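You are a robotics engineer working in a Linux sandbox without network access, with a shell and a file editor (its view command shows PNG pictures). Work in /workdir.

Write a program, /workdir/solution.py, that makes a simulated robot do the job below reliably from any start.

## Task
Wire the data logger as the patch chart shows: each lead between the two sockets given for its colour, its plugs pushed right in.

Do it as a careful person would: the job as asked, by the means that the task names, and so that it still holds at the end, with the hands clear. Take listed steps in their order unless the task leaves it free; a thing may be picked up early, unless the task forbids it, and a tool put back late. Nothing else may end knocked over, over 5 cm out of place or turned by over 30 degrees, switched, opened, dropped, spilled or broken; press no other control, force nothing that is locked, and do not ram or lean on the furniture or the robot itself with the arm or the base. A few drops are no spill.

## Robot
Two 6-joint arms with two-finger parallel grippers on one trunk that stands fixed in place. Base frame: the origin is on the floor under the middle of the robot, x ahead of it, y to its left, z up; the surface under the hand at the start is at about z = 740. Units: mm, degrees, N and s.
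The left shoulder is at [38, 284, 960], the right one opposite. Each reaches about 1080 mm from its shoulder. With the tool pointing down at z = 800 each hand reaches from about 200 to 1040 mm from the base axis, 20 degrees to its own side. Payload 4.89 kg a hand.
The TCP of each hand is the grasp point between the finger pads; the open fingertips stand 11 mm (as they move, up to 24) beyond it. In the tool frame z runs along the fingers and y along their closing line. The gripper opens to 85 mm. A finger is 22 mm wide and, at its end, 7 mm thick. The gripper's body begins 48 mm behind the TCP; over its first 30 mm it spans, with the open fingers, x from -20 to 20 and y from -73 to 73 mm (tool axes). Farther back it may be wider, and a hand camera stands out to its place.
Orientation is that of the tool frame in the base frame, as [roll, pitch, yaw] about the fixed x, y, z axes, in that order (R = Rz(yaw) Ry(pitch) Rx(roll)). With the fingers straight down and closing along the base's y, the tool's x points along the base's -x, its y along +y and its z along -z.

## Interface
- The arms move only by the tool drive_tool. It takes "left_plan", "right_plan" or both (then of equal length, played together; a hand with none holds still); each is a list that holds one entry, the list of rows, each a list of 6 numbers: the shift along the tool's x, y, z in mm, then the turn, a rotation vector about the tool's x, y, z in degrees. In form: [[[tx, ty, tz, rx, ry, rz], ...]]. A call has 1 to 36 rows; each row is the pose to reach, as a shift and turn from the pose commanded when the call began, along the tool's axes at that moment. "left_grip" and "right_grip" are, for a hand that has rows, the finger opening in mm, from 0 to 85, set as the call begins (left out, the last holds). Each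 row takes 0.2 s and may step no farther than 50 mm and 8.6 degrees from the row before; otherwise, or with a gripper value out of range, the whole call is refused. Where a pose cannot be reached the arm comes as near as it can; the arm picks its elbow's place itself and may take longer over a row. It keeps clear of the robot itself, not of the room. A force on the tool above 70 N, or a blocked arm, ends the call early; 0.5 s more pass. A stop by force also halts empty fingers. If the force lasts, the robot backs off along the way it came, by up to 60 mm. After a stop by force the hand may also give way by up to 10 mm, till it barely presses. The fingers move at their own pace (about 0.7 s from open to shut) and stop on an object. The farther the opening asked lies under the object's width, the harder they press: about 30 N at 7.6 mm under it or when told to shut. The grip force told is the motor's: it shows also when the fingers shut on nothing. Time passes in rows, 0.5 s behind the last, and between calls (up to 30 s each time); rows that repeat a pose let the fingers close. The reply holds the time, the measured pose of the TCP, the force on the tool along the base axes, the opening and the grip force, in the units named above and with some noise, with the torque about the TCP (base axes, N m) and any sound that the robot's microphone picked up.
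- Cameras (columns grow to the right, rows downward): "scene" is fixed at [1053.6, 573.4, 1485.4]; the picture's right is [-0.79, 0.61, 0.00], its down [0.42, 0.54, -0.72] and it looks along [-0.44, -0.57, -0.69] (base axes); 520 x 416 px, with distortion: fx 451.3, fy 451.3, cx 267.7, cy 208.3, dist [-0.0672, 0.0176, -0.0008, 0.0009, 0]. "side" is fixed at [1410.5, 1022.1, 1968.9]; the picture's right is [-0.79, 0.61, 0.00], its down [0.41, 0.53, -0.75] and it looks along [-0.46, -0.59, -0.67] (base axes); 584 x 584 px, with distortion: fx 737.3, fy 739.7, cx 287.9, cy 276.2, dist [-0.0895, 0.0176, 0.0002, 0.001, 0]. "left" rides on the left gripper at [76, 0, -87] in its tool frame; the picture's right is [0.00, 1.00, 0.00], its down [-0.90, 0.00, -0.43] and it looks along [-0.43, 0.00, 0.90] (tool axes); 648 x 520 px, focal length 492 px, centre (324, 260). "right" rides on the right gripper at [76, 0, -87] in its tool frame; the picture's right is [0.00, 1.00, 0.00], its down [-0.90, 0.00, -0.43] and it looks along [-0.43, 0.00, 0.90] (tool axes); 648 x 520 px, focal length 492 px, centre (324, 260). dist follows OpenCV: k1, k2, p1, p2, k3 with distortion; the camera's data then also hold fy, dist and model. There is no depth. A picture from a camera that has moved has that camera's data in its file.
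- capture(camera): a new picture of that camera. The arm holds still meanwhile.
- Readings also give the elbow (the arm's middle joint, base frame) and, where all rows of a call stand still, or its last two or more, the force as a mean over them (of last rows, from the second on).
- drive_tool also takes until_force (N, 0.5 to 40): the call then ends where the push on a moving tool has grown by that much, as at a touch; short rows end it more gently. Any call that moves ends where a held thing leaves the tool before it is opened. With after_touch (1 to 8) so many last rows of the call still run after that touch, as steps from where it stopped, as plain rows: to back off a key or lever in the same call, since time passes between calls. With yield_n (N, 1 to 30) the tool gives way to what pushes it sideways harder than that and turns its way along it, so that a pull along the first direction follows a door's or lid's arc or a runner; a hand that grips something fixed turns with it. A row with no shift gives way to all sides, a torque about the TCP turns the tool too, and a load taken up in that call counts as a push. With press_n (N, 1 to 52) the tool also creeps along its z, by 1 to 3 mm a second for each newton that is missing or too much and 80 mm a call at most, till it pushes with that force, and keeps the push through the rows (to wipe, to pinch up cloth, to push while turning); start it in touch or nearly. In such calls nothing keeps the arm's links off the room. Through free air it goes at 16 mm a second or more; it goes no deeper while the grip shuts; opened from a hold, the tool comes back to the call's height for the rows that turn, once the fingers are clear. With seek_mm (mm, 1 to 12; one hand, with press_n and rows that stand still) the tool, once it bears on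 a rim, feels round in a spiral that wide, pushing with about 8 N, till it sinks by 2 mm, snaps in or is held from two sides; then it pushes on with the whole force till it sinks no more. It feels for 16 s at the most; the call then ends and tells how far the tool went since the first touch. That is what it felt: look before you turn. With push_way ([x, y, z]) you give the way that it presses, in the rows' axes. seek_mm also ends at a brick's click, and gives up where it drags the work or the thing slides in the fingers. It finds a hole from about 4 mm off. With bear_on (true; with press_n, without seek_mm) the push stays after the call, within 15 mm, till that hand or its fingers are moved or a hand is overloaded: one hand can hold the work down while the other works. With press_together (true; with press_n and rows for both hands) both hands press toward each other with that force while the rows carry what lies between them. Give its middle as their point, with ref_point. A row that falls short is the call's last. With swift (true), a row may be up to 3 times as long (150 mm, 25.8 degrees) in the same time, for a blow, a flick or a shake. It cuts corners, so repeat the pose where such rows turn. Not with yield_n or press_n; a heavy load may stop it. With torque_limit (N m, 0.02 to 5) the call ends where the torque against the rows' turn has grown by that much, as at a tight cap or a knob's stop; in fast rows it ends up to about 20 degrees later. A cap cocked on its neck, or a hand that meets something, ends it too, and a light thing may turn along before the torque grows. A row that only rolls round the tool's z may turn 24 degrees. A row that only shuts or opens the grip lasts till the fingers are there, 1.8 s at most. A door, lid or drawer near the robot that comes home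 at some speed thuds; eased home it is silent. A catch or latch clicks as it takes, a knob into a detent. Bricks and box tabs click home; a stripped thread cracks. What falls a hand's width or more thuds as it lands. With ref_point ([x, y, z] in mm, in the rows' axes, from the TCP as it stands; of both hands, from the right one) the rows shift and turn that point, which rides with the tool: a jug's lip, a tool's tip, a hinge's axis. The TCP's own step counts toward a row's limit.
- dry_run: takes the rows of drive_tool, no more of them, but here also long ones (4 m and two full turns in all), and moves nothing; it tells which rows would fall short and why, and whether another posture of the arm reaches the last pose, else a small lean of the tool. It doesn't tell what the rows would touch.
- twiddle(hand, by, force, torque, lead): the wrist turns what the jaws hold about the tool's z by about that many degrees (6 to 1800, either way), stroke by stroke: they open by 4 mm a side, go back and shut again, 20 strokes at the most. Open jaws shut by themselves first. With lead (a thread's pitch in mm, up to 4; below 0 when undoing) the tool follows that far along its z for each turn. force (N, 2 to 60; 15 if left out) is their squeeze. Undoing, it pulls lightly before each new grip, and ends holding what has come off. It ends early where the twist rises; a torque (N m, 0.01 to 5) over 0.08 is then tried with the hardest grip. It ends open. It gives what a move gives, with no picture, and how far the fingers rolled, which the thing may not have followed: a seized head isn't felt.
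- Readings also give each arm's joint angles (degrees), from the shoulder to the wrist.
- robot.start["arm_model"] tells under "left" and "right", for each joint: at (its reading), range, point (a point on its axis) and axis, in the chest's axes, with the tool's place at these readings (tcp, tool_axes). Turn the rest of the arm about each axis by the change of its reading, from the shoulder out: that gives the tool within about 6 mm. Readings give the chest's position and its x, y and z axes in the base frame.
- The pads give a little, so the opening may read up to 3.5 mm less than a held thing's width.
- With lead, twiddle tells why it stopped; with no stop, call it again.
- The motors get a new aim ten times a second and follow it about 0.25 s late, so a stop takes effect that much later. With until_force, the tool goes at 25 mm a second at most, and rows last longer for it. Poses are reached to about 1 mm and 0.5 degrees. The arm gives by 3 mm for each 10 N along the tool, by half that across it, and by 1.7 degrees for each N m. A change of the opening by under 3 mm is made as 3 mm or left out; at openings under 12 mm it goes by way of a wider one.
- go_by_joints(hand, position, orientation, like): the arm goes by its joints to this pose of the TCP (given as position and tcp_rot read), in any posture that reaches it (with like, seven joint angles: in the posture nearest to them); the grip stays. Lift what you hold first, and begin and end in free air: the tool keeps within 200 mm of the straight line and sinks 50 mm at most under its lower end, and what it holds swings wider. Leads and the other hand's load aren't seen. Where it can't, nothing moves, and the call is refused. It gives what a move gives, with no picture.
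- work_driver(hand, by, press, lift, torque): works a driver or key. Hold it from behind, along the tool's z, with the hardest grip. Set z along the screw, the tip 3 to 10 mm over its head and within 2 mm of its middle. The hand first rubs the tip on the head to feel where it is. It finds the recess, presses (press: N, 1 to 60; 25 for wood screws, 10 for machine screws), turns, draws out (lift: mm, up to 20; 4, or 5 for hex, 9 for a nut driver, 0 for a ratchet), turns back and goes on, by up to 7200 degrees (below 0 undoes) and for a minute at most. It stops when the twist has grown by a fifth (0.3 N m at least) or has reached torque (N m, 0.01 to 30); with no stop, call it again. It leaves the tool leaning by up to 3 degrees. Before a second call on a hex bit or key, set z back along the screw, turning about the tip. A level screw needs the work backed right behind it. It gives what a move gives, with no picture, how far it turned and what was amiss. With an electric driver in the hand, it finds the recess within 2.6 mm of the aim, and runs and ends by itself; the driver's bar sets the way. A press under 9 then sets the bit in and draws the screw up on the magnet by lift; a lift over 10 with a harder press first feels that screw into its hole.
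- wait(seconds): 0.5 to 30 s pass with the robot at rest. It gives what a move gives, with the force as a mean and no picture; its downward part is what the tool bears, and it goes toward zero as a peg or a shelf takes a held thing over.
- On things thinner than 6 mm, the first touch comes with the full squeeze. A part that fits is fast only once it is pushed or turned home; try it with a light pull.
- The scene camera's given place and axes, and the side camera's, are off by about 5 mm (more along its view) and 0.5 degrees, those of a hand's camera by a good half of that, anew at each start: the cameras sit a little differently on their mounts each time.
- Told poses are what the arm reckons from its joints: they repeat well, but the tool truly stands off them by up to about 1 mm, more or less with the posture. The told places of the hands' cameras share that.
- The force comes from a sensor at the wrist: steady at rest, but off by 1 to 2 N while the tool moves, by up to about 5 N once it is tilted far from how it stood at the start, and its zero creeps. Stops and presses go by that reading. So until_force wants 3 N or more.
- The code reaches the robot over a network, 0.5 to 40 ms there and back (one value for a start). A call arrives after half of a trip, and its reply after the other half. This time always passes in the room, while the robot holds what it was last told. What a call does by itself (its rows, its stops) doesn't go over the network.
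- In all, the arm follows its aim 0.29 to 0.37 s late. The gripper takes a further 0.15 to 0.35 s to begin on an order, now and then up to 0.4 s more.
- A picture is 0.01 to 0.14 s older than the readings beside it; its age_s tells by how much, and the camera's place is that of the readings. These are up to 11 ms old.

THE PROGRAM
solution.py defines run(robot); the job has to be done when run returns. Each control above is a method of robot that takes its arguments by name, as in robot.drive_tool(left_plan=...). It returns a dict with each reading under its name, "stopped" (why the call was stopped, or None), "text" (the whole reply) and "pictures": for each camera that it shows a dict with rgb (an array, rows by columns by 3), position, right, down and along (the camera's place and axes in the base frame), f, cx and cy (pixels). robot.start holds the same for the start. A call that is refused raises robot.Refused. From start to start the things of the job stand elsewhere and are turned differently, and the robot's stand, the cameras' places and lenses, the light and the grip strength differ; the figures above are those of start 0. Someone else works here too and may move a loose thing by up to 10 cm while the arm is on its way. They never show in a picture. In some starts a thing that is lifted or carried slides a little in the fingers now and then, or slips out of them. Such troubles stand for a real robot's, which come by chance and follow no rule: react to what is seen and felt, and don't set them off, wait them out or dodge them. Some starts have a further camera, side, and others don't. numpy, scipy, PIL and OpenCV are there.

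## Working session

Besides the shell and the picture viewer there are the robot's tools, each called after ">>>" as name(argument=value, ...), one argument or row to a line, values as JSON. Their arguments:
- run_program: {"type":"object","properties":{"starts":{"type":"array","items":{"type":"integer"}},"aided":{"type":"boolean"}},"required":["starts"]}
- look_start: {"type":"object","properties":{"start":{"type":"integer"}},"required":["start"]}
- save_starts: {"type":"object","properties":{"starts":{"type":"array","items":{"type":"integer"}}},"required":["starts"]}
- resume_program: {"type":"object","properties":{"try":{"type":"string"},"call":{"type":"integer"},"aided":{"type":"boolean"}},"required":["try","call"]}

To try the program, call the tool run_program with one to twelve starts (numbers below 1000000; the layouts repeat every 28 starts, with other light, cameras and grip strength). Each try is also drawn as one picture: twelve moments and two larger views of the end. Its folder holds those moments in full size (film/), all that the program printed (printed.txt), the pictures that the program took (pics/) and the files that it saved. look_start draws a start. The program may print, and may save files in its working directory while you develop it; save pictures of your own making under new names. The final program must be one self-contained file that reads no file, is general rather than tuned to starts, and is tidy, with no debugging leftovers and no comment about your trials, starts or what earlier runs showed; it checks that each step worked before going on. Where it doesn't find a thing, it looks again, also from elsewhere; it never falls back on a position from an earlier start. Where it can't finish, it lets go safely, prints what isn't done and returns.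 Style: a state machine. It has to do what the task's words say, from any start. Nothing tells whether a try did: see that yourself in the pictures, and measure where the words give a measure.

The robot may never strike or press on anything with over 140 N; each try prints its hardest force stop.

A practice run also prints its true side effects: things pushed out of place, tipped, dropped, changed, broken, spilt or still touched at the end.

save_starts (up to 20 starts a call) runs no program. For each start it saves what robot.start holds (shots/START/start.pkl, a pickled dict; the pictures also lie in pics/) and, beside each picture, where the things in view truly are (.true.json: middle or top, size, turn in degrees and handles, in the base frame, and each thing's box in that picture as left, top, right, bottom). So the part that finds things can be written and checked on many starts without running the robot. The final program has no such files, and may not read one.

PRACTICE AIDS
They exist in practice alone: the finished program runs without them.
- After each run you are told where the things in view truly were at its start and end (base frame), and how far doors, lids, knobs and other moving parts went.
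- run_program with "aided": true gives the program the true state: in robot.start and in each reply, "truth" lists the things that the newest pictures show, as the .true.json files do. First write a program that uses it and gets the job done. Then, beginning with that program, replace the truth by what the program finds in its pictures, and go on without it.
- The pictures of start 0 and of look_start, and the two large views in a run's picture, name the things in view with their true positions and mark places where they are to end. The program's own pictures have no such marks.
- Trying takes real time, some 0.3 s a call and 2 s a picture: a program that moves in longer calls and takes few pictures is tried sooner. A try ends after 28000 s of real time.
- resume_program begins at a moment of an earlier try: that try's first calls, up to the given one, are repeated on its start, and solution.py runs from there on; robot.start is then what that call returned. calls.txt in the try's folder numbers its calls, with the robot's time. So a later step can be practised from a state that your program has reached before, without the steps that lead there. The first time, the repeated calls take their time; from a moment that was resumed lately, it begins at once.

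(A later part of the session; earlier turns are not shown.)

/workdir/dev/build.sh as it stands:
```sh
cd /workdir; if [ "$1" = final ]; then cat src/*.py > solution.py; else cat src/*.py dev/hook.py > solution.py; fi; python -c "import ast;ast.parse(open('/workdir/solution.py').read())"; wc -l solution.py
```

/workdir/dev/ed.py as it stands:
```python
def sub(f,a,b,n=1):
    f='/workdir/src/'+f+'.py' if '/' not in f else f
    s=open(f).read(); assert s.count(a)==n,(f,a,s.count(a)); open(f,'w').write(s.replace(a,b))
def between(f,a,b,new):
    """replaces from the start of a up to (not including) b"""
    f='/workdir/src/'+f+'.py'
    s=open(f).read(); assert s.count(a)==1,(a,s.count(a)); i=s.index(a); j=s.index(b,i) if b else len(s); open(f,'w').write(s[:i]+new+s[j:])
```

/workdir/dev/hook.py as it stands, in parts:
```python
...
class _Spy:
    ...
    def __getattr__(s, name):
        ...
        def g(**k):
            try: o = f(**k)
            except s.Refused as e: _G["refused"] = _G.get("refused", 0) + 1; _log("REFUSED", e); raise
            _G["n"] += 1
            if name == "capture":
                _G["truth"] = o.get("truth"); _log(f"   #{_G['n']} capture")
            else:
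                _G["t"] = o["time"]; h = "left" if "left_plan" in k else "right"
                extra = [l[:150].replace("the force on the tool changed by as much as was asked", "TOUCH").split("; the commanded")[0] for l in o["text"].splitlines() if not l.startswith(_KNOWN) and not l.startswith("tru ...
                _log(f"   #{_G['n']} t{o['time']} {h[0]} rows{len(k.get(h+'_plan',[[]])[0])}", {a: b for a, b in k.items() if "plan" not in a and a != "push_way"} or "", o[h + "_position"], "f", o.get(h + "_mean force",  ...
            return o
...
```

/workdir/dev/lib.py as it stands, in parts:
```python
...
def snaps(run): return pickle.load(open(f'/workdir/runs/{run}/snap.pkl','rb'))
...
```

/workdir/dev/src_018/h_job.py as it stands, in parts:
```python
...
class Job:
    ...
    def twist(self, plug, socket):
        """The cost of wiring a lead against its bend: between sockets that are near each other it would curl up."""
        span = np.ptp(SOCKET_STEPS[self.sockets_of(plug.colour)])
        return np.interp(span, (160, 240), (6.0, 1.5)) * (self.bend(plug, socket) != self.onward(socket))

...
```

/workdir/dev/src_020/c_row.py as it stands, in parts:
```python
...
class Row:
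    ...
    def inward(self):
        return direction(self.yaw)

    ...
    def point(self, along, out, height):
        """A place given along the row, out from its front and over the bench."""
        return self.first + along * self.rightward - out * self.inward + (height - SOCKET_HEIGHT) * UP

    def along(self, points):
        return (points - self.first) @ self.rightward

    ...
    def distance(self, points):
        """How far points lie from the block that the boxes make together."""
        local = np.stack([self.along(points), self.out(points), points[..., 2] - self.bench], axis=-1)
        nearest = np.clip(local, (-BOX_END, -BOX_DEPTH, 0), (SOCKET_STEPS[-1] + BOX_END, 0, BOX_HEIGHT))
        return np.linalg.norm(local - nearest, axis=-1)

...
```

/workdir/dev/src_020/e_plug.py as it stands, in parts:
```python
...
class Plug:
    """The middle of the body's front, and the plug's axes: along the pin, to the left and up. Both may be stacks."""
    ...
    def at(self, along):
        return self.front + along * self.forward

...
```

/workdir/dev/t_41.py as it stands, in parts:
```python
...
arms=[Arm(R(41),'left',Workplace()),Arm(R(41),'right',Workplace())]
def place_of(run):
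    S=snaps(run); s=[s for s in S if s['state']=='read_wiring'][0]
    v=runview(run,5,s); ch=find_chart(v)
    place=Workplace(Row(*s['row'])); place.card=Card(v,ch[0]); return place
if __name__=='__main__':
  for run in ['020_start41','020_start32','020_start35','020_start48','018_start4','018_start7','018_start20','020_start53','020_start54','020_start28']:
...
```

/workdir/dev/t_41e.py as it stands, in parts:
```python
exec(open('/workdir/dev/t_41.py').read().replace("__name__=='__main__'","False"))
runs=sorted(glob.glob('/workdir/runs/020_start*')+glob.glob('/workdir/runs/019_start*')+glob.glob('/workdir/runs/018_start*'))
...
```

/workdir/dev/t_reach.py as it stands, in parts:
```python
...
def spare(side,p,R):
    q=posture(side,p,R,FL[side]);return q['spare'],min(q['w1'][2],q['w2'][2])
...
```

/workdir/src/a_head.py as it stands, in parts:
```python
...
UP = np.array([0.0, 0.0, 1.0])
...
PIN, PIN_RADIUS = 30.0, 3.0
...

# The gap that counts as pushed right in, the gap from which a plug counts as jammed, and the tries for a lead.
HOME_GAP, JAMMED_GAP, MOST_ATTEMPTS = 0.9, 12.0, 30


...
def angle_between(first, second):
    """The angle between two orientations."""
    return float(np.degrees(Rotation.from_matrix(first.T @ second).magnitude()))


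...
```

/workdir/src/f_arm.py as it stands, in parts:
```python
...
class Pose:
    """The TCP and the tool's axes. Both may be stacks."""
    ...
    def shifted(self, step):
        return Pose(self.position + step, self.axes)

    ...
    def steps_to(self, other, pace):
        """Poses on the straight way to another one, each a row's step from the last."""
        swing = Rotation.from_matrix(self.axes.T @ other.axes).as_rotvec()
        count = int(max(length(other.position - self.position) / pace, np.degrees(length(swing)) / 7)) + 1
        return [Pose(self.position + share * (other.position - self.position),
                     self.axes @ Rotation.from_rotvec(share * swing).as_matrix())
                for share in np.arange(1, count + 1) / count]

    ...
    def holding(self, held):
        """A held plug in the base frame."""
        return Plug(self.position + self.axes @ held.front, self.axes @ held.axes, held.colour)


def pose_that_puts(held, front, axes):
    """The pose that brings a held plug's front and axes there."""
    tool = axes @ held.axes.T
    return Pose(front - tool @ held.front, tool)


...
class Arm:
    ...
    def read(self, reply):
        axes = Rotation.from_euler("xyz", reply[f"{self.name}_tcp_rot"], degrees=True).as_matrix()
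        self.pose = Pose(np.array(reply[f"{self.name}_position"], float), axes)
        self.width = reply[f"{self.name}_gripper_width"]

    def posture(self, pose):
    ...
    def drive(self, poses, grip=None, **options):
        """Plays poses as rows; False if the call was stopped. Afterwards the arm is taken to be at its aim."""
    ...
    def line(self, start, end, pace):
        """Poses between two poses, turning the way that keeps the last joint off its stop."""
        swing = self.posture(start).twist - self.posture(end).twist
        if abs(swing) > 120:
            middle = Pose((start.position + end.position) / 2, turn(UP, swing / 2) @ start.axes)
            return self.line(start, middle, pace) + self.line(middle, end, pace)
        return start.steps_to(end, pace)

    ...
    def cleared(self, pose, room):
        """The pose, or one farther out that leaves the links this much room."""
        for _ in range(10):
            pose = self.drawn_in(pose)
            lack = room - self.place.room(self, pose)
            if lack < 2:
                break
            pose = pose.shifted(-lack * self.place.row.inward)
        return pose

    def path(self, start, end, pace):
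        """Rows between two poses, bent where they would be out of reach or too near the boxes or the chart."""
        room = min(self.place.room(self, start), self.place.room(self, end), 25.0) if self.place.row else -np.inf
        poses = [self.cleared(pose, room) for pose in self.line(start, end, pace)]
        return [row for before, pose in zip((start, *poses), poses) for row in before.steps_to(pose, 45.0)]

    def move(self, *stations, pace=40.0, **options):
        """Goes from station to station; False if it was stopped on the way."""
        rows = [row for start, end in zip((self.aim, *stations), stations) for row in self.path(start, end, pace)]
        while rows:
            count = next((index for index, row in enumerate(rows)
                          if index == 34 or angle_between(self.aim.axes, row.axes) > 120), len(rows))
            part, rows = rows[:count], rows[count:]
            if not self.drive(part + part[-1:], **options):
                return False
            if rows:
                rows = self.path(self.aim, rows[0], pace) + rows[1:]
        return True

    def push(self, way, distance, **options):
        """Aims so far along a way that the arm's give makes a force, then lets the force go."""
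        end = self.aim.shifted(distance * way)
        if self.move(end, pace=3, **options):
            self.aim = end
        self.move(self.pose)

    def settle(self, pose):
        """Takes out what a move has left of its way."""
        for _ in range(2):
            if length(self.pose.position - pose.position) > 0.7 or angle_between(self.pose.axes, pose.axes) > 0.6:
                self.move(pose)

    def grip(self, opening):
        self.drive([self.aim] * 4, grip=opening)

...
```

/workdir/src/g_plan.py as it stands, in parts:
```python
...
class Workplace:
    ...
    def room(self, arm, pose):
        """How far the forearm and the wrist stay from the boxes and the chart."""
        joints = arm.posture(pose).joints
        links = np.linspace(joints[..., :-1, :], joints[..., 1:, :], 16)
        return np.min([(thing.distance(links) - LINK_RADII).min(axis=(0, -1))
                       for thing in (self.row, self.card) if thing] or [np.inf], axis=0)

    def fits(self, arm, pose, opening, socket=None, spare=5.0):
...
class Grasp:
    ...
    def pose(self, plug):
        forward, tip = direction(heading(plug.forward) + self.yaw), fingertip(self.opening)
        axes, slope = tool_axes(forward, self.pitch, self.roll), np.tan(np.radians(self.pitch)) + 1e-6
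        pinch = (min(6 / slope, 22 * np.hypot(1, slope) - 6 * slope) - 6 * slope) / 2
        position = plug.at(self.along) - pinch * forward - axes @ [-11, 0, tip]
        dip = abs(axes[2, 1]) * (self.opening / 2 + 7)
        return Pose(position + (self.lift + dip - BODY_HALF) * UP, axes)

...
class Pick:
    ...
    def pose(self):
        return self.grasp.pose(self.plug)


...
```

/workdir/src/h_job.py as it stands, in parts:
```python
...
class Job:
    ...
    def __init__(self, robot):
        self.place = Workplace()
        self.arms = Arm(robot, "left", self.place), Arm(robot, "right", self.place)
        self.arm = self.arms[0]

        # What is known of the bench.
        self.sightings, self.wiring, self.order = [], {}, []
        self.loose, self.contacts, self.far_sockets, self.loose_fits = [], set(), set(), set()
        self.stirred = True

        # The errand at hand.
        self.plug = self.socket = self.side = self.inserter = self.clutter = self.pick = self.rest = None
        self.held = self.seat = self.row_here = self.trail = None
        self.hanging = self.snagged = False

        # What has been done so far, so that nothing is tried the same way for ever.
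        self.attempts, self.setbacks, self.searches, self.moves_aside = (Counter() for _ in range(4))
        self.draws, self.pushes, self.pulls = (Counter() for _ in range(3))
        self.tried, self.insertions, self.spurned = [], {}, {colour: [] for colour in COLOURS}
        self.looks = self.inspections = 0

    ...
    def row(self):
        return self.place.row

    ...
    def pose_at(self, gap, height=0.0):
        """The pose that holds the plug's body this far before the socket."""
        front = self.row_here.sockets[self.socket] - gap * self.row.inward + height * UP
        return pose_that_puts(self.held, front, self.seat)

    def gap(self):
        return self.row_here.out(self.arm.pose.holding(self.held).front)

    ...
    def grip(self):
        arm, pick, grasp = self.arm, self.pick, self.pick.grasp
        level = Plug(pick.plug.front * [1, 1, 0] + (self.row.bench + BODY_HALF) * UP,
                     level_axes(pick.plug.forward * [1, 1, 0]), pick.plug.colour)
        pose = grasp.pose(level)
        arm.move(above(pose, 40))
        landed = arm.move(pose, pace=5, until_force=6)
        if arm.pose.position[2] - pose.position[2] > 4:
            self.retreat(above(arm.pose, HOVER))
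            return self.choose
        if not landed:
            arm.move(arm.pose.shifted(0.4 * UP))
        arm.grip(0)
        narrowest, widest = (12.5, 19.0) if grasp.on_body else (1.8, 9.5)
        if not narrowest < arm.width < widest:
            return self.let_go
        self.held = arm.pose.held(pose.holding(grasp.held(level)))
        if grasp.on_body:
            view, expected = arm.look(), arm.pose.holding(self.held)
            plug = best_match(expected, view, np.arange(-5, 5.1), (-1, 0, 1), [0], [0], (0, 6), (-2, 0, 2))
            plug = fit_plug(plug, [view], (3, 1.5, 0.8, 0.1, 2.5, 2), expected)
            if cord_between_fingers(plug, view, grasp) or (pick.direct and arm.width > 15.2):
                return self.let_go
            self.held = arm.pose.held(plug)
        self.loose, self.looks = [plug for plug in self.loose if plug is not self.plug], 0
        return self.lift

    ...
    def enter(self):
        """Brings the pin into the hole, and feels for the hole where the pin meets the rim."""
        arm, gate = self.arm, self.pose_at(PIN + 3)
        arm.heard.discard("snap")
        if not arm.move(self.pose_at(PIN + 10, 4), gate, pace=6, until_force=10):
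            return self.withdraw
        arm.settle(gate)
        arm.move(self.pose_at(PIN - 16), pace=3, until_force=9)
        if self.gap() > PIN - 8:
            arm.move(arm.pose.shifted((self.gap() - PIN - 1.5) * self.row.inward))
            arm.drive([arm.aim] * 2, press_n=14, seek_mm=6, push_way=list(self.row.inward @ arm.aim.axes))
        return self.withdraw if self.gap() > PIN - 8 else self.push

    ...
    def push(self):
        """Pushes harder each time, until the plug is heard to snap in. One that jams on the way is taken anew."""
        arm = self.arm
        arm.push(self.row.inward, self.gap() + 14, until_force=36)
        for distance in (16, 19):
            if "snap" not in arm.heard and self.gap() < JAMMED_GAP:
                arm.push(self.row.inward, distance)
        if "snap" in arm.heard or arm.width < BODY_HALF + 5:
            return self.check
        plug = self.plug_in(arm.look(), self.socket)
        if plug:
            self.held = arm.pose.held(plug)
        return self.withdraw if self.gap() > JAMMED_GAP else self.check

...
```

View /workdir/view/a.png

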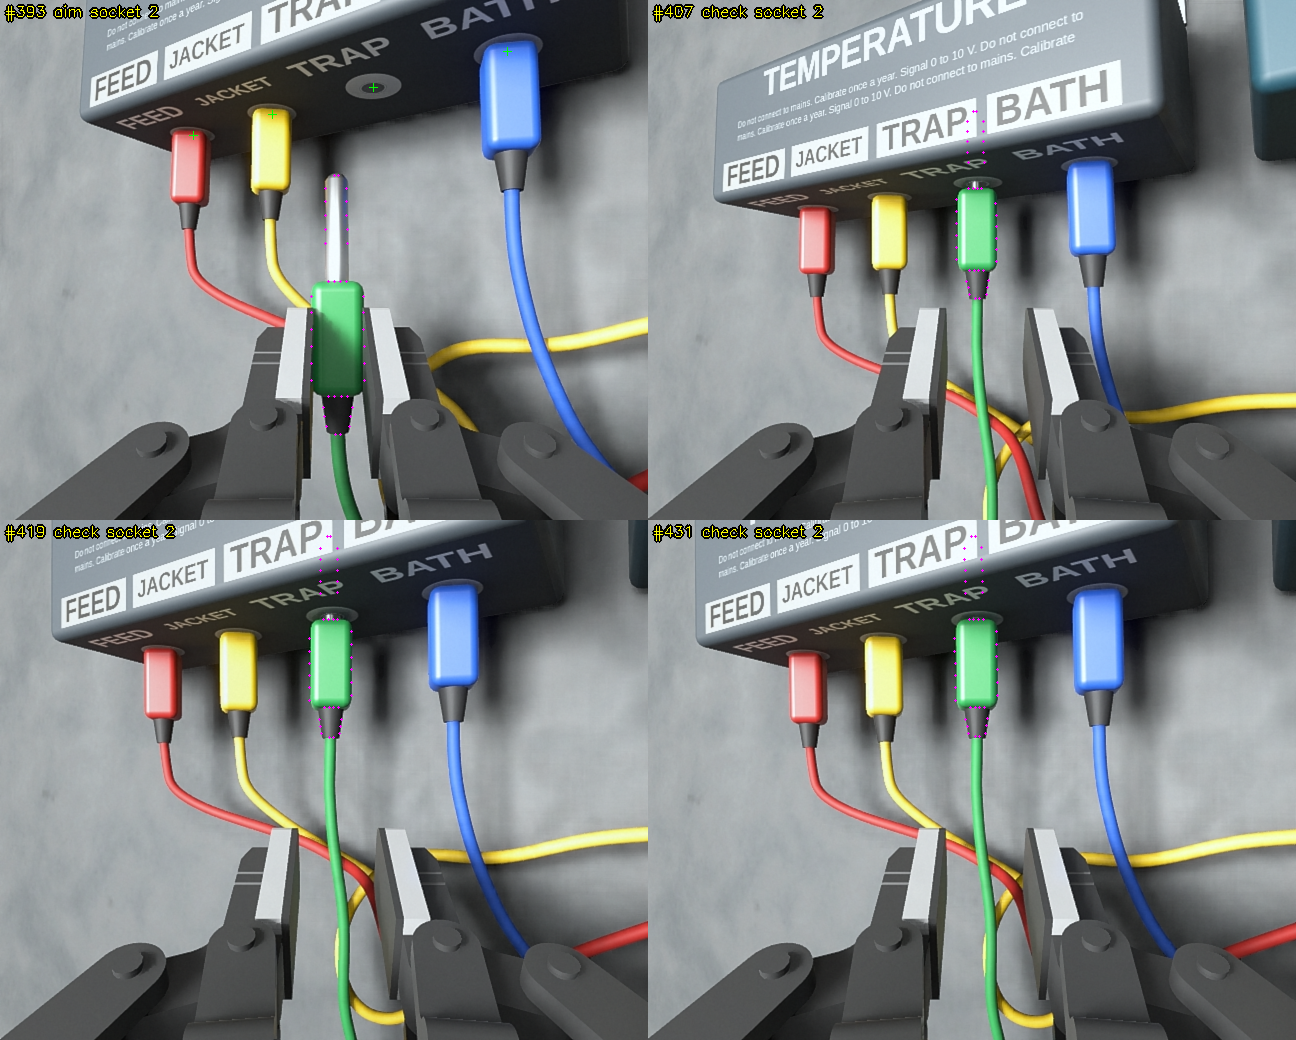

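```bash
cd /workdir && cat > dev/t_125.py <<'E'
exec(open('/workdir/dev/t_41.py').read().replace("__name__=='__main__'","False"))
place=place_of('022_start125'); row=place.row; a=arms[1]; a.place=place
def dist(pose,place=place):
    po=a.posture(pose); links=np.linspace(po.joints[...,:-1,:],po.joints[...,1:,:],30)
    return place.card.distance(links).min(axis=0).round(), po.spare.round(), po.twist.round(), po.joints[:2].round().tolist()
S=snaps('022_start125')
s=[s for s in S if s['n']==288][-1]; e=[s for s in S if s['n']==292][-1]
held=Plug(*s['held']); p0=Pose(*s['pose']); p2=Pose(*e['pose']).shifted(23*UP)
plug=p0.holding(held); inward=pose_that_puts(held,row.point(row.along(plug.front),110,85),plug.axes)
print(s['state'],e['state'],dist(p0),dist(inward),place.fits(a,inward,14),inward.position)
for p in a.path(inward,p2,10)[::4]: print(p.position.round(),dist(p))
E
python dev/t_125.py; grep -n "^#2[5-9].* 1 yellow" runs/022_start125/trace.txt | cut -c1-200; ls runs/022_start125/film | head -20
```

```text
lift carry (array([121., 225., 343.]), np.float64(42.0), np.float64(161.0), [[426.0, -269.0, 1114.0], [776.0, -126.0, 1008.0]]) (array([ 77.,  84., 210.]), np.float64(114.0), np.float64(150.0), [[393.0, -355.0, 1216.0], [744.0, -287.0, 1055.0]]) True [862.3  -97.15 844.62]
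[866. -93. 844.] (array([ 76.,  83., 209.]), np.float64(106.0), np.float64(144.0), [[397.0, -356.0, 1210.0], [752.0, -288.0, 1057.0]])
[879. -83. 843.] (array([ 68.,  82., 208.]), np.float64(72.0), np.float64(116.0), [[418.0, -357.0, 1180.0], [787.0, -292.0, 1065.0]])
[893. -10. 842.] (array([ 59., 148., 272.]), np.float64(6.0), np.float64(93.0), [[459.0, -320.0, 1069.0], [839.0, -225.0, 1074.0]])
[864.  -8. 834.] (array([ 60., 161., 284.]), np.float64(2.0), np.float64(67.0), [[462.0, -313.0, 1049.0], [840.0, -213.0, 1078.0]])
[843. -30. 828.] (array([ 60., 161., 285.]), np.float64(2.0), np.float64(40.0), [[461.0, -314.0, 1051.0], [839.0, -213.0, 1081.0]])
[863. -81. 828.] (array([ 60., 161., 285.]), np.float64(2.0), np.float64(17.0), [[461.0, -314.0, 1052.0], [839.0, -214.0, 1083.0]])
[ 899. -107.  831.] (array([ 64., 168., 291.]), np.float64(2.0), np.float64(-7.0), [[461.0, -308.0, 1046.0], [838.0, -204.0, 1072.0]])
[941. -99. 835.] (array([ 72., 183., 305.]), np.float64(2.0), np.float64(-31.0), [[460.0, -296.0, 1034.0], [834.0, -181.0, 1047.0]])
[971. -93. 836.] (array([ 83., 172., 294.]), np.float64(20.0), np.float64(-60.0), [[450.0, -297.0, 1074.0], [819.0, -181.0, 1010.0]])
14:#275 1 yellow(120,289,117): stud r(-25,15,15,0,1.3) appr grip 14.0 lift carr aim ente push chec -1.1 surv gpoG 
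00_0s.png
01_43s.png
02_94s.png
03_139s.png
04_213s.png
05_334s.png
06_473s.png
07_742s.png
08_872s.png
09_1018s.png
10_1259s.png
11_1414s.png
```

```bash
cd /workdir && for x in "022_start46 1 yellow" "022_start97 1 yellow" "022_start97 0 red" "022_start76 1 yellow" "020_start35 0 red"; do set -- $x; echo "== $x"; awk -v k="=== socket $2 $3" '$0~/^=== /{f=(index($0,k)==1)} f&&/\[push\]/{g=1} /\[check\]|\[choose\]/{g=0} f&&(g||/seen gap/){print}' runs/$1/log.txt | cut -c1-170 | sed 's/stopped in row//'; done
```

```text
== 022_start46 1 yellow
[push] t=129.2
   #67 t132.3 l rows12 {'until_force': 36} [931.5, -61.7, 790.8] f [-10.7, 28.3, 3.1] w 14.1 35.7 heard: snap
      SHORT by 12.1 mm 1.5 deg
   #68 t133.4 l rows2  [931.5, -61.7, 790.8] f [0.4, 1.0, -0.2] w 14.1 35.4
   gap -1.5
   seen gap 0.1  [-0.2  0.4 -0.2]
== 022_start97 1 yellow
[push] t=648.4
   #263 t650.6 r rows10 {'until_force': 36} [974.5, -154.5, 791.0] f [-0.7, 3.1, -2.2] w 14.1 40.8  8 (right hand): TOUCH
   #264 t651.6 r rows2  [974.7, -154.3, 790.6] f [1.48, 3.21, -2.03] w 14.1 39.6
   #265 t653.8 r rows7  [974.6, -164.1, 790.6] f [2.0, 14.0, -1.9] w 14.1 40.1 heard: snap
      SHORT by 6.2 mm 0.6 deg
   #266 t654.8 r rows2  [974.8, -164.0, 790.5] f [1.3, 2.8, -1.3] w 14.1 39.8
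   gap 1.6
   seen gap 0.0  [0. 0. 0.]
== 022_start97 0 red
[push] t=538.5
   #226 t540.8 r rows10 {'until_force': 36} [1013.1, -152.2, 787.0] f [0.5, 2.3, -3.8] w 14.1 40.2  9 (right hand): TOUCH
   #227 t541.9 r rows2  [1013.8, -151.8, 786.7] f [0.37, 0.79, -5.16] w 14.1 40.0
   #228 t544.0 r rows7  [1013.1, -162.5, 787.0] f [1.8, 11.9, -6.9] w 14.1 39.9 heard: snap
      SHORT by 5.4 mm 0.7 deg
   #229 t545.0 r rows2  [1012.9, -162.6, 786.9] f [2.2, 2.5, -5.7] w 14.1 40.2
   gap 0.2
   seen gap -0.3  [0. 0. 0.]
== 022_start76 1 yellow
[push] t=470.3
   #229 t472.9 r rows10 {'until_force': 36} [972.6, -158.3, 787.8] f [7.8, 30.4, -1.2] w 14.1 44.8 heard: snap
      SHORT by 13.3 mm 1.3 deg
   #230 t474.2 r rows2  [972.7, -158.3, 787.8] f [1.5, 1.6, -1.5] w 14.1 44.9
   gap -0.2
   seen gap -0.2  [-1.  -0.7 -0. ]
== 020_start35 0 red
[push] t=977.7
   #428 t980.6 r rows11 {'until_force': 36} [1015.7, -162.9, 789.9] f [3.9, 29.5, -5.8] w 14.0 29.6 heard: snap
      SHORT by 11.8 mm 1.3 deg
   #429 t981.8 r rows2  [1015.8, -162.9, 789.9] f [1.2, 7.1, -4.3] w 14.0 29.8
   gap -1.8
   seen gap -1.0  [0. 0. 0.]
```

```bash
cd /workdir && python - <<'E'
import sys; sys.path.insert(0,'dev')
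from ed import *
sub('f_arm','''        self.width = reply[f"{self.name}_gripper_width"]
''','''        self.width, self.force = reply[f"{self.name}_gripper_width"], np.array(reply[f"{self.name}_wrist_force"], float)
''')
between('f_arm','    def push(self, way, distance, **options):','    def settle(','''    def push(self, way, idle, travel):
        """Pushes step by step to the stop behind a snap, or as hard and far as is safe; `idle` is the force at rest.

        The arm gives unevenly, which would bind a pin in its hole, so each step takes out the sideways force.
        """
        aim, start = self.aim, self.pose
        for _ in range(18):
            load, before, snapped = idle - self.force, self.pose, "snap" in self.heard
            step = np.clip(0.2 * (HARDEST_PUSH + 6 - load @ way), 0.0, 4.0)
            aim = aim.shifted(step * way - 0.25 * (load - (load @ way) * way))
            if not self.drive([aim] * 2):
                break
            self.aim = aim
            stalled = (self.pose.position - before.position) @ way < 0.2 + 0.25 * step
            if stalled and (snapped or load @ way > HARDEST_PUSH) or (self.pose.position - start.position) @ way > travel:
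                break
        self.move(self.pose)

''')
sub('f_arm','''            pose = pose.shifted(-lack * self.place.row.inward)
''','''            pose = pose.shifted(lack * (self.place.row.rightward - self.place.row.inward))
''')
sub('f_arm','"""The pose, or one farther out that leaves the links this much room."""','"""The pose, or one farther out and nearer the robot that leaves the links this much room."""')
sub('f_arm','self.place.room(self, end), 25.0)','self.place.room(self, end), 40.0)')
between('h_job','''        """Pushes harder each time, until''','''        if "snap" in arm.heard or arm.width''','''        """Pushes until the plug has snapped in. One that jams on the way is taken anew."""
        arm = self.arm
        arm.heard.discard("snap")
        arm.push(self.row.inward, self.idle, self.gap() + 5)
''')
sub('h_job','''        arm.heard.discard("snap")
        if not arm.move(self.pose_at(PIN + 10, 4)''','''        if not arm.move(self.pose_at(PIN + 10, 4)''')
sub('h_job','''        arm.settle(gate)
''','''        arm.settle(gate)
        self.idle = arm.force
''')
sub('h_job','''        arm.grip(0)
        arm.heard.discard("snap")
        return self.push
''','''        self.idle = arm.force
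        arm.grip(0)
        return self.push
''')
sub('h_job','self.held = self.seat = self.row_here = self.trail = None','self.held = self.seat = self.row_here = self.trail = self.idle = None')
sub('a_head','''# The gap that counts as pushed right in, the gap from which a plug counts as jammed, and the tries for a lead.
HOME_GAP, JAMMED_GAP, MOST_ATTEMPTS = 0.9, 12.0, 30
''','''# The gap that counts as pushed right in, the gap from which a plug counts as jammed, and the force to give up at.
HOME_GAP, JAMMED_GAP, HARDEST_PUSH = 0.9, 12.0, 52.0

# The tries that one lead may take.
MOST_ATTEMPTS = 30
''')
E
grep -n -B3 -A3 "heard: snap" runs/022_start46/log.txt | grep -B2 -A4 "seek_mm.*snap" | cut -c1-260 | head -20;  grep -h -A6 "seek_mm.*snap" runs/020_start*/log.txt | cut -c1-250 | head -16; python dev/t_125.py | cut -c1-120
```

```text
209-   #117 t235.7 l rows8 {'until_force': 9} [851.7, -25.5, 793.2] f [0.4, 0.9, 0.0] w 14.1 35.3 stopped in row 4 (left hand): TOUCH
210-   #118 t236.8 l rows2  [851.7, -25.5, 793.3] f [0.6, 0.3, 0.1] w 14.1 35.7
211:   #119 t246.9 l rows2 {'press_n': 14, 'seek_mm': 6} [852.2, -57.3, 792.5] f [0.53, 7.6, 1.18] w 14.1 36.0 the left tool went since the first touch: [-0.2, -31.6, -1.0] heard: snap stopped in row 2 (left hand): it sank and bears again, or is held from two 
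212-   gap 1.2
213-[push] t=246.9
214-   #120 t249.1 l rows7 {'until_force': 36} [852.6, -58.1, 792.5] f [-1.7, 4.0, 0.4] w 14.1 35.7 stopped in row 7 (left hand): TOUCH
--
--
604-   #344 t803.8 l rows8 {'until_force': 9} [404.9, -28.1, 792.2] f [0.8, 2.0, 0.4] w 14.1 35.2 stopped in row 4 (left hand): TOUCH
605-   #345 t805.0 l rows2  [405.0, -26.6, 792.4] f [0.9, -0.2, 0.7] w 14.1 35.9
606:   #346 t813.5 l rows2 {'press_n': 14, 'seek_mm': 6} [405.2, -60.4, 792.9] f [0.75, 7.5, 1.9] w 14.1 36.0 the left tool went since the first touch: [0.5, -32.2, 0.7] heard: snap stopped in row 2 (left hand): it sank and bears again, or is held from two sid
607-   gap 0.0
608-[push] t=813.5
609-   #347 t815.3 l rows6 {'until_force': 36} [405.3, -61.0, 792.6] f [0.8, 1.8, -0.3] w 14.1 36.2 stopped in row 6 (left hand): TOUCH
--
   #73 t185.1 l rows2 {'press_n': 14, 'seek_mm': 6} [851.8, -62.4, 793.9] f [1.59, 7.71, -0.19] w 13.9 31.1 the left tool went since the first touch: [0.9, -31.5, 0.8] heard: snap stopped in row 2 (left hand): it sank and bears again, or is held from
   gap 0.6
[push] t=185.1
   #74 t187.1 l rows6 {'until_force': 36} [852.3, -63.4, 793.7] f [0.8, 3.5, -1.1] w 13.9 30.5 stopped in row 6 (left hand): TOUCH
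   #75 t188.1 l rows2  [852.4, -63.4, 793.7] f [-0.84, 4.33, -1.07] w 13.9 30.9
   gap 0.1
[check] t=188.1
--
   #367 t927.5 l rows2 {'press_n': 14, 'seek_mm': 6} [650.0, -59.1, 792.8] f [1.6, 8.05, 0.04] w 13.9 30.6 the left tool went since the first touch: [0.2, -30.0, -0.7] heard: snap stopped in row 2 (left hand): it sank and bears again, or is held from
   gap 1.5
[push] t=927.5
   #368 t929.5 l rows7 {'until_force': 36} [650.1, -61.6, 792.8] f [1.7, 2.0, -0.1] w 13.9 31.4 stopped in row 7 (left hand): TOUCH
   #369 t930.6 l rows2  [650.3, -61.6, 792.8] f [-0.04, 2.71, -0.13] w 13.9 30.2
   gap -0.4
[check] t=930.6
--
lift carry (array([121., 225., 343.]), np.float64(42.0), np.float64(161.0), [[426.0, -269.0, 1114.0], [776.0, -126.0, 10
[862. -93. 844.] (array([ 76.,  83., 209.]), np.float64(110.0), np.float64(144.0), [[395.0, -356.0, 1214.0], [748.0, -28
[865. -83. 843.] (array([ 71.,  82., 208.]), np.float64(85.0), np.float64(116.0), [[409.0, -357.0, 1194.0], [774.0, -292
[877. -80. 842.] (array([ 60.,  86., 212.]), np.float64(45.0), np.float64(89.0), [[433.0, -356.0, 1153.0], [812.0, -291.
[854. -56. 839.] (array([ 60., 120., 245.]), np.float64(28.0), np.float64(64.0), [[441.0, -339.0, 1129.0], [822.0, -258.
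[836. -70. 832.] (array([ 60., 128., 253.]), np.float64(23.0), np.float64(38.0), [[444.0, -335.0, 1120.0], [826.0, -250.
[860. -94. 829.] (array([ 63., 150., 274.]), np.float64(10.0), np.float64(16.0), [[454.0, -322.0, 1086.0], [834.0, -226.
[ 899. -107.  831.] (array([ 64., 168., 291.]), np.float64(2.0), np.float64(-7.0), [[461.0, -308.0, 1046.0], [838.0, -20
[941. -99. 835.] (array([ 72., 183., 305.]), np.float64(2.0), np.float64(-31.0), [[460.0, -296.0, 1034.0], [834.0, -181.
[971. -93. 836.] (array([ 83., 172., 294.]), np.float64(20.0), np.float64(-60.0), [[450.0, -297.0, 1074.0], [819.0, -181
```

```bash
cd /workdir && python - <<'E'
import sys; sys.path.insert(0,'dev')
from ed import *
sub('h_job','''        arm.heard.discard("snap")
        arm.push(''','''        arm.push(''')
sub('h_job','''        if not arm.move(self.pose_at(PIN + 10, 4)''','''        arm.heard.discard("snap")
        if not arm.move(self.pose_at(PIN + 10, 4)''')
sub('h_job','''        arm.grip(0)
        return self.push
''','''        arm.grip(0)
        arm.heard.discard("snap")
        return self.push
''')
between('f_arm','    def path(self, start, end, pace):','    def move(','''    def path(self, start, end, pace):
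        """Rows between two poses, bent where they would be out of reach or swing near the boxes or the chart."""
        ends = [(pose.axes, self.place.room(self, pose)) for pose in (start, end)]
        poses = [self.cleared(pose, min(40.0, *(room + angle_between(axes, pose.axes) / 2 for axes, room in ends)))
                 for pose in self.line(start, end, pace)]
        return [row for before, pose in zip((start, *poses), poses) for row in before.steps_to(pose, 45.0)]

''')
sub('f_arm','''            stalled = (self.pose.position - before.position) @ way < 0.2 + 0.25 * step
            if stalled and (snapped or load @ way > HARDEST_PUSH) or (self.pose.position - start.position) @ way > travel:
                break
''','''            advance, total = (self.pose.position - [before.position, start.position]) @ way
            if advance < 0.2 + 0.25 * step and (snapped or load @ way > HARDEST_PUSH) or total > travel:
                break
''')
sub('f_arm','''        self.width, self.force = reply[f"{self.name}_gripper_width"], np.array(reply[f"{self.name}_wrist_force"], float)
''','''        self.width = reply[f"{self.name}_gripper_width"]
        self.force = np.array(reply[f"{self.name}_wrist_force"], float)
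''')
sub('/workdir/dev/hook.py','''o.get(h + "_mean force", o[h + "_wrist_force"])''','''o[h + "_wrist_force"]''')
E
python dev/t_125.py | cut -c1-150; sh dev/build.sh; timeout 400 python dev/fake.py 2 30 2>&1 | tail -3; awk 'length>120{print FILENAME": "FNR": "length}' src/*.py; sed -n '/def push/,/def settle/p' src/f_arm.py
```

```text
lift carry (array([121., 225., 343.]), np.float64(42.0), np.float64(161.0), [[426.0, -269.0, 1114.0], [776.0, -126.0, 1008.0]]) (array([ 77.,  84., 21
[858. -90. 844.] (array([ 78.,  86., 212.]), np.float64(112.0), np.float64(144.0), [[393.0, -355.0, 1215.0], [745.0, -285.0, 1057.0]])
[845. -62. 843.] (array([ 86., 100., 225.]), np.float64(97.0), np.float64(118.0), [[399.0, -349.0, 1206.0], [757.0, -273.0, 1064.0]])
[846. -50. 842.] (array([ 84., 112., 237.]), np.float64(64.0), np.float64(91.0), [[418.0, -343.0, 1176.0], [788.0, -263.0, 1075.0]])
[825. -27. 839.] (array([ 85., 145., 269.]), np.float64(44.0), np.float64(66.0), [[426.0, -327.0, 1155.0], [799.0, -231.0, 1083.0]])
[806. -40. 832.] (array([ 85., 154., 278.]), np.float64(39.0), np.float64(40.0), [[428.0, -322.0, 1149.0], [802.0, -223.0, 1085.0]])
[831. -66. 829.] (array([ 85., 175., 298.]), np.float64(24.0), np.float64(18.0), [[437.0, -310.0, 1122.0], [812.0, -200.0, 1085.0]])
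[877. -85. 831.] (array([ 85., 188., 310.]), np.float64(13.0), np.float64(-5.0), [[446.0, -300.0, 1089.0], [821.0, -183.0, 1073.0]])
[927. -85. 835.] (array([ 86., 196., 317.]), np.float64(8.0), np.float64(-30.0), [[451.0, -291.0, 1064.0], [823.0, -168.0, 1048.0]])
[968. -90. 836.] (array([ 85., 175., 297.]), np.float64(21.0), np.float64(-59.0), [[449.0, -296.0, 1078.0], [817.0, -178.0, 1010.0]])
2134 solution.py
find read surv ybgrpoG sear sear sear

    def push(self, way, idle, travel):
        """Pushes step by step to the stop behind a snap, or as hard and far as is safe; `idle` is the force at rest.

        The arm gives unevenly, which would bind a pin in its hole, so each step takes out the sideways force.
        """
        aim, start = self.aim, self.pose
        for _ in range(18):
            load, before, snapped = idle - self.force, self.pose, "snap" in self.heard
            step = np.clip(0.2 * (HARDEST_PUSH + 6 - load @ way), 0.0, 4.0)
            aim = aim.shifted(step * way - 0.25 * (load - (load @ way) * way))
            if not self.drive([aim] * 2):
                break
            self.aim = aim
            advance, total = (self.pose.position - [before.position, start.position]) @ way
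            if advance < 0.2 + 0.25 * step and (snapped or load @ way > HARDEST_PUSH) or total > travel:
                break
        self.move(self.pose)

    def settle(self, pose):
```

```bash
cd /workdir && python - <<'E'
import sys; sys.path.insert(0,'dev')
from ed import *
between('f_arm','        aim, start = self.aim, self.pose\n','    def settle(','''        aim, start, load = self.aim, self.pose, idle - self.force
        for _ in range(18):
            before, enough = self.pose, FIRM_PUSH if "snap" in self.heard else HARDEST_PUSH
            step = np.clip(0.2 * (HARDEST_PUSH + 6 - load @ way), 0.0, 4.0)
            aim = aim.shifted(step * way - 0.25 * (load - (load @ way) * way))
            if not self.drive([aim] * 2):
                break
            self.aim, load = aim, idle - self.force
            advance, total = (self.pose.position - [before.position, start.position]) @ way
            if advance < 0.2 + 0.25 * step and load @ way > enough or total > travel:
                break
        self.move(self.pose)

''')
sub('a_head','''# The gap that counts as pushed right in, the gap from which a plug counts as jammed, and the force to give up at.
HOME_GAP, JAMMED_GAP, HARDEST_PUSH = 0.9, 12.0, 52.0

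# The tries that one lead may take.
MOST_ATTEMPTS = 30
''','''# The gap that counts as pushed right in, the gap from which a plug counts as jammed, and the tries for a lead.
HOME_GAP, JAMMED_GAP, MOST_ATTEMPTS = 0.9, 12.0, 30

# The force that beds a plug in after its snap, and the force to give up at.
FIRM_PUSH, HARDEST_PUSH = 25.0, 52.0
''')
E
sh dev/build.sh; timeout 400 python dev/fake.py 2 30 2>&1 | tail -3
```

```text
2134 solution.py
find read surv ybgrpoG sear sear sear
```

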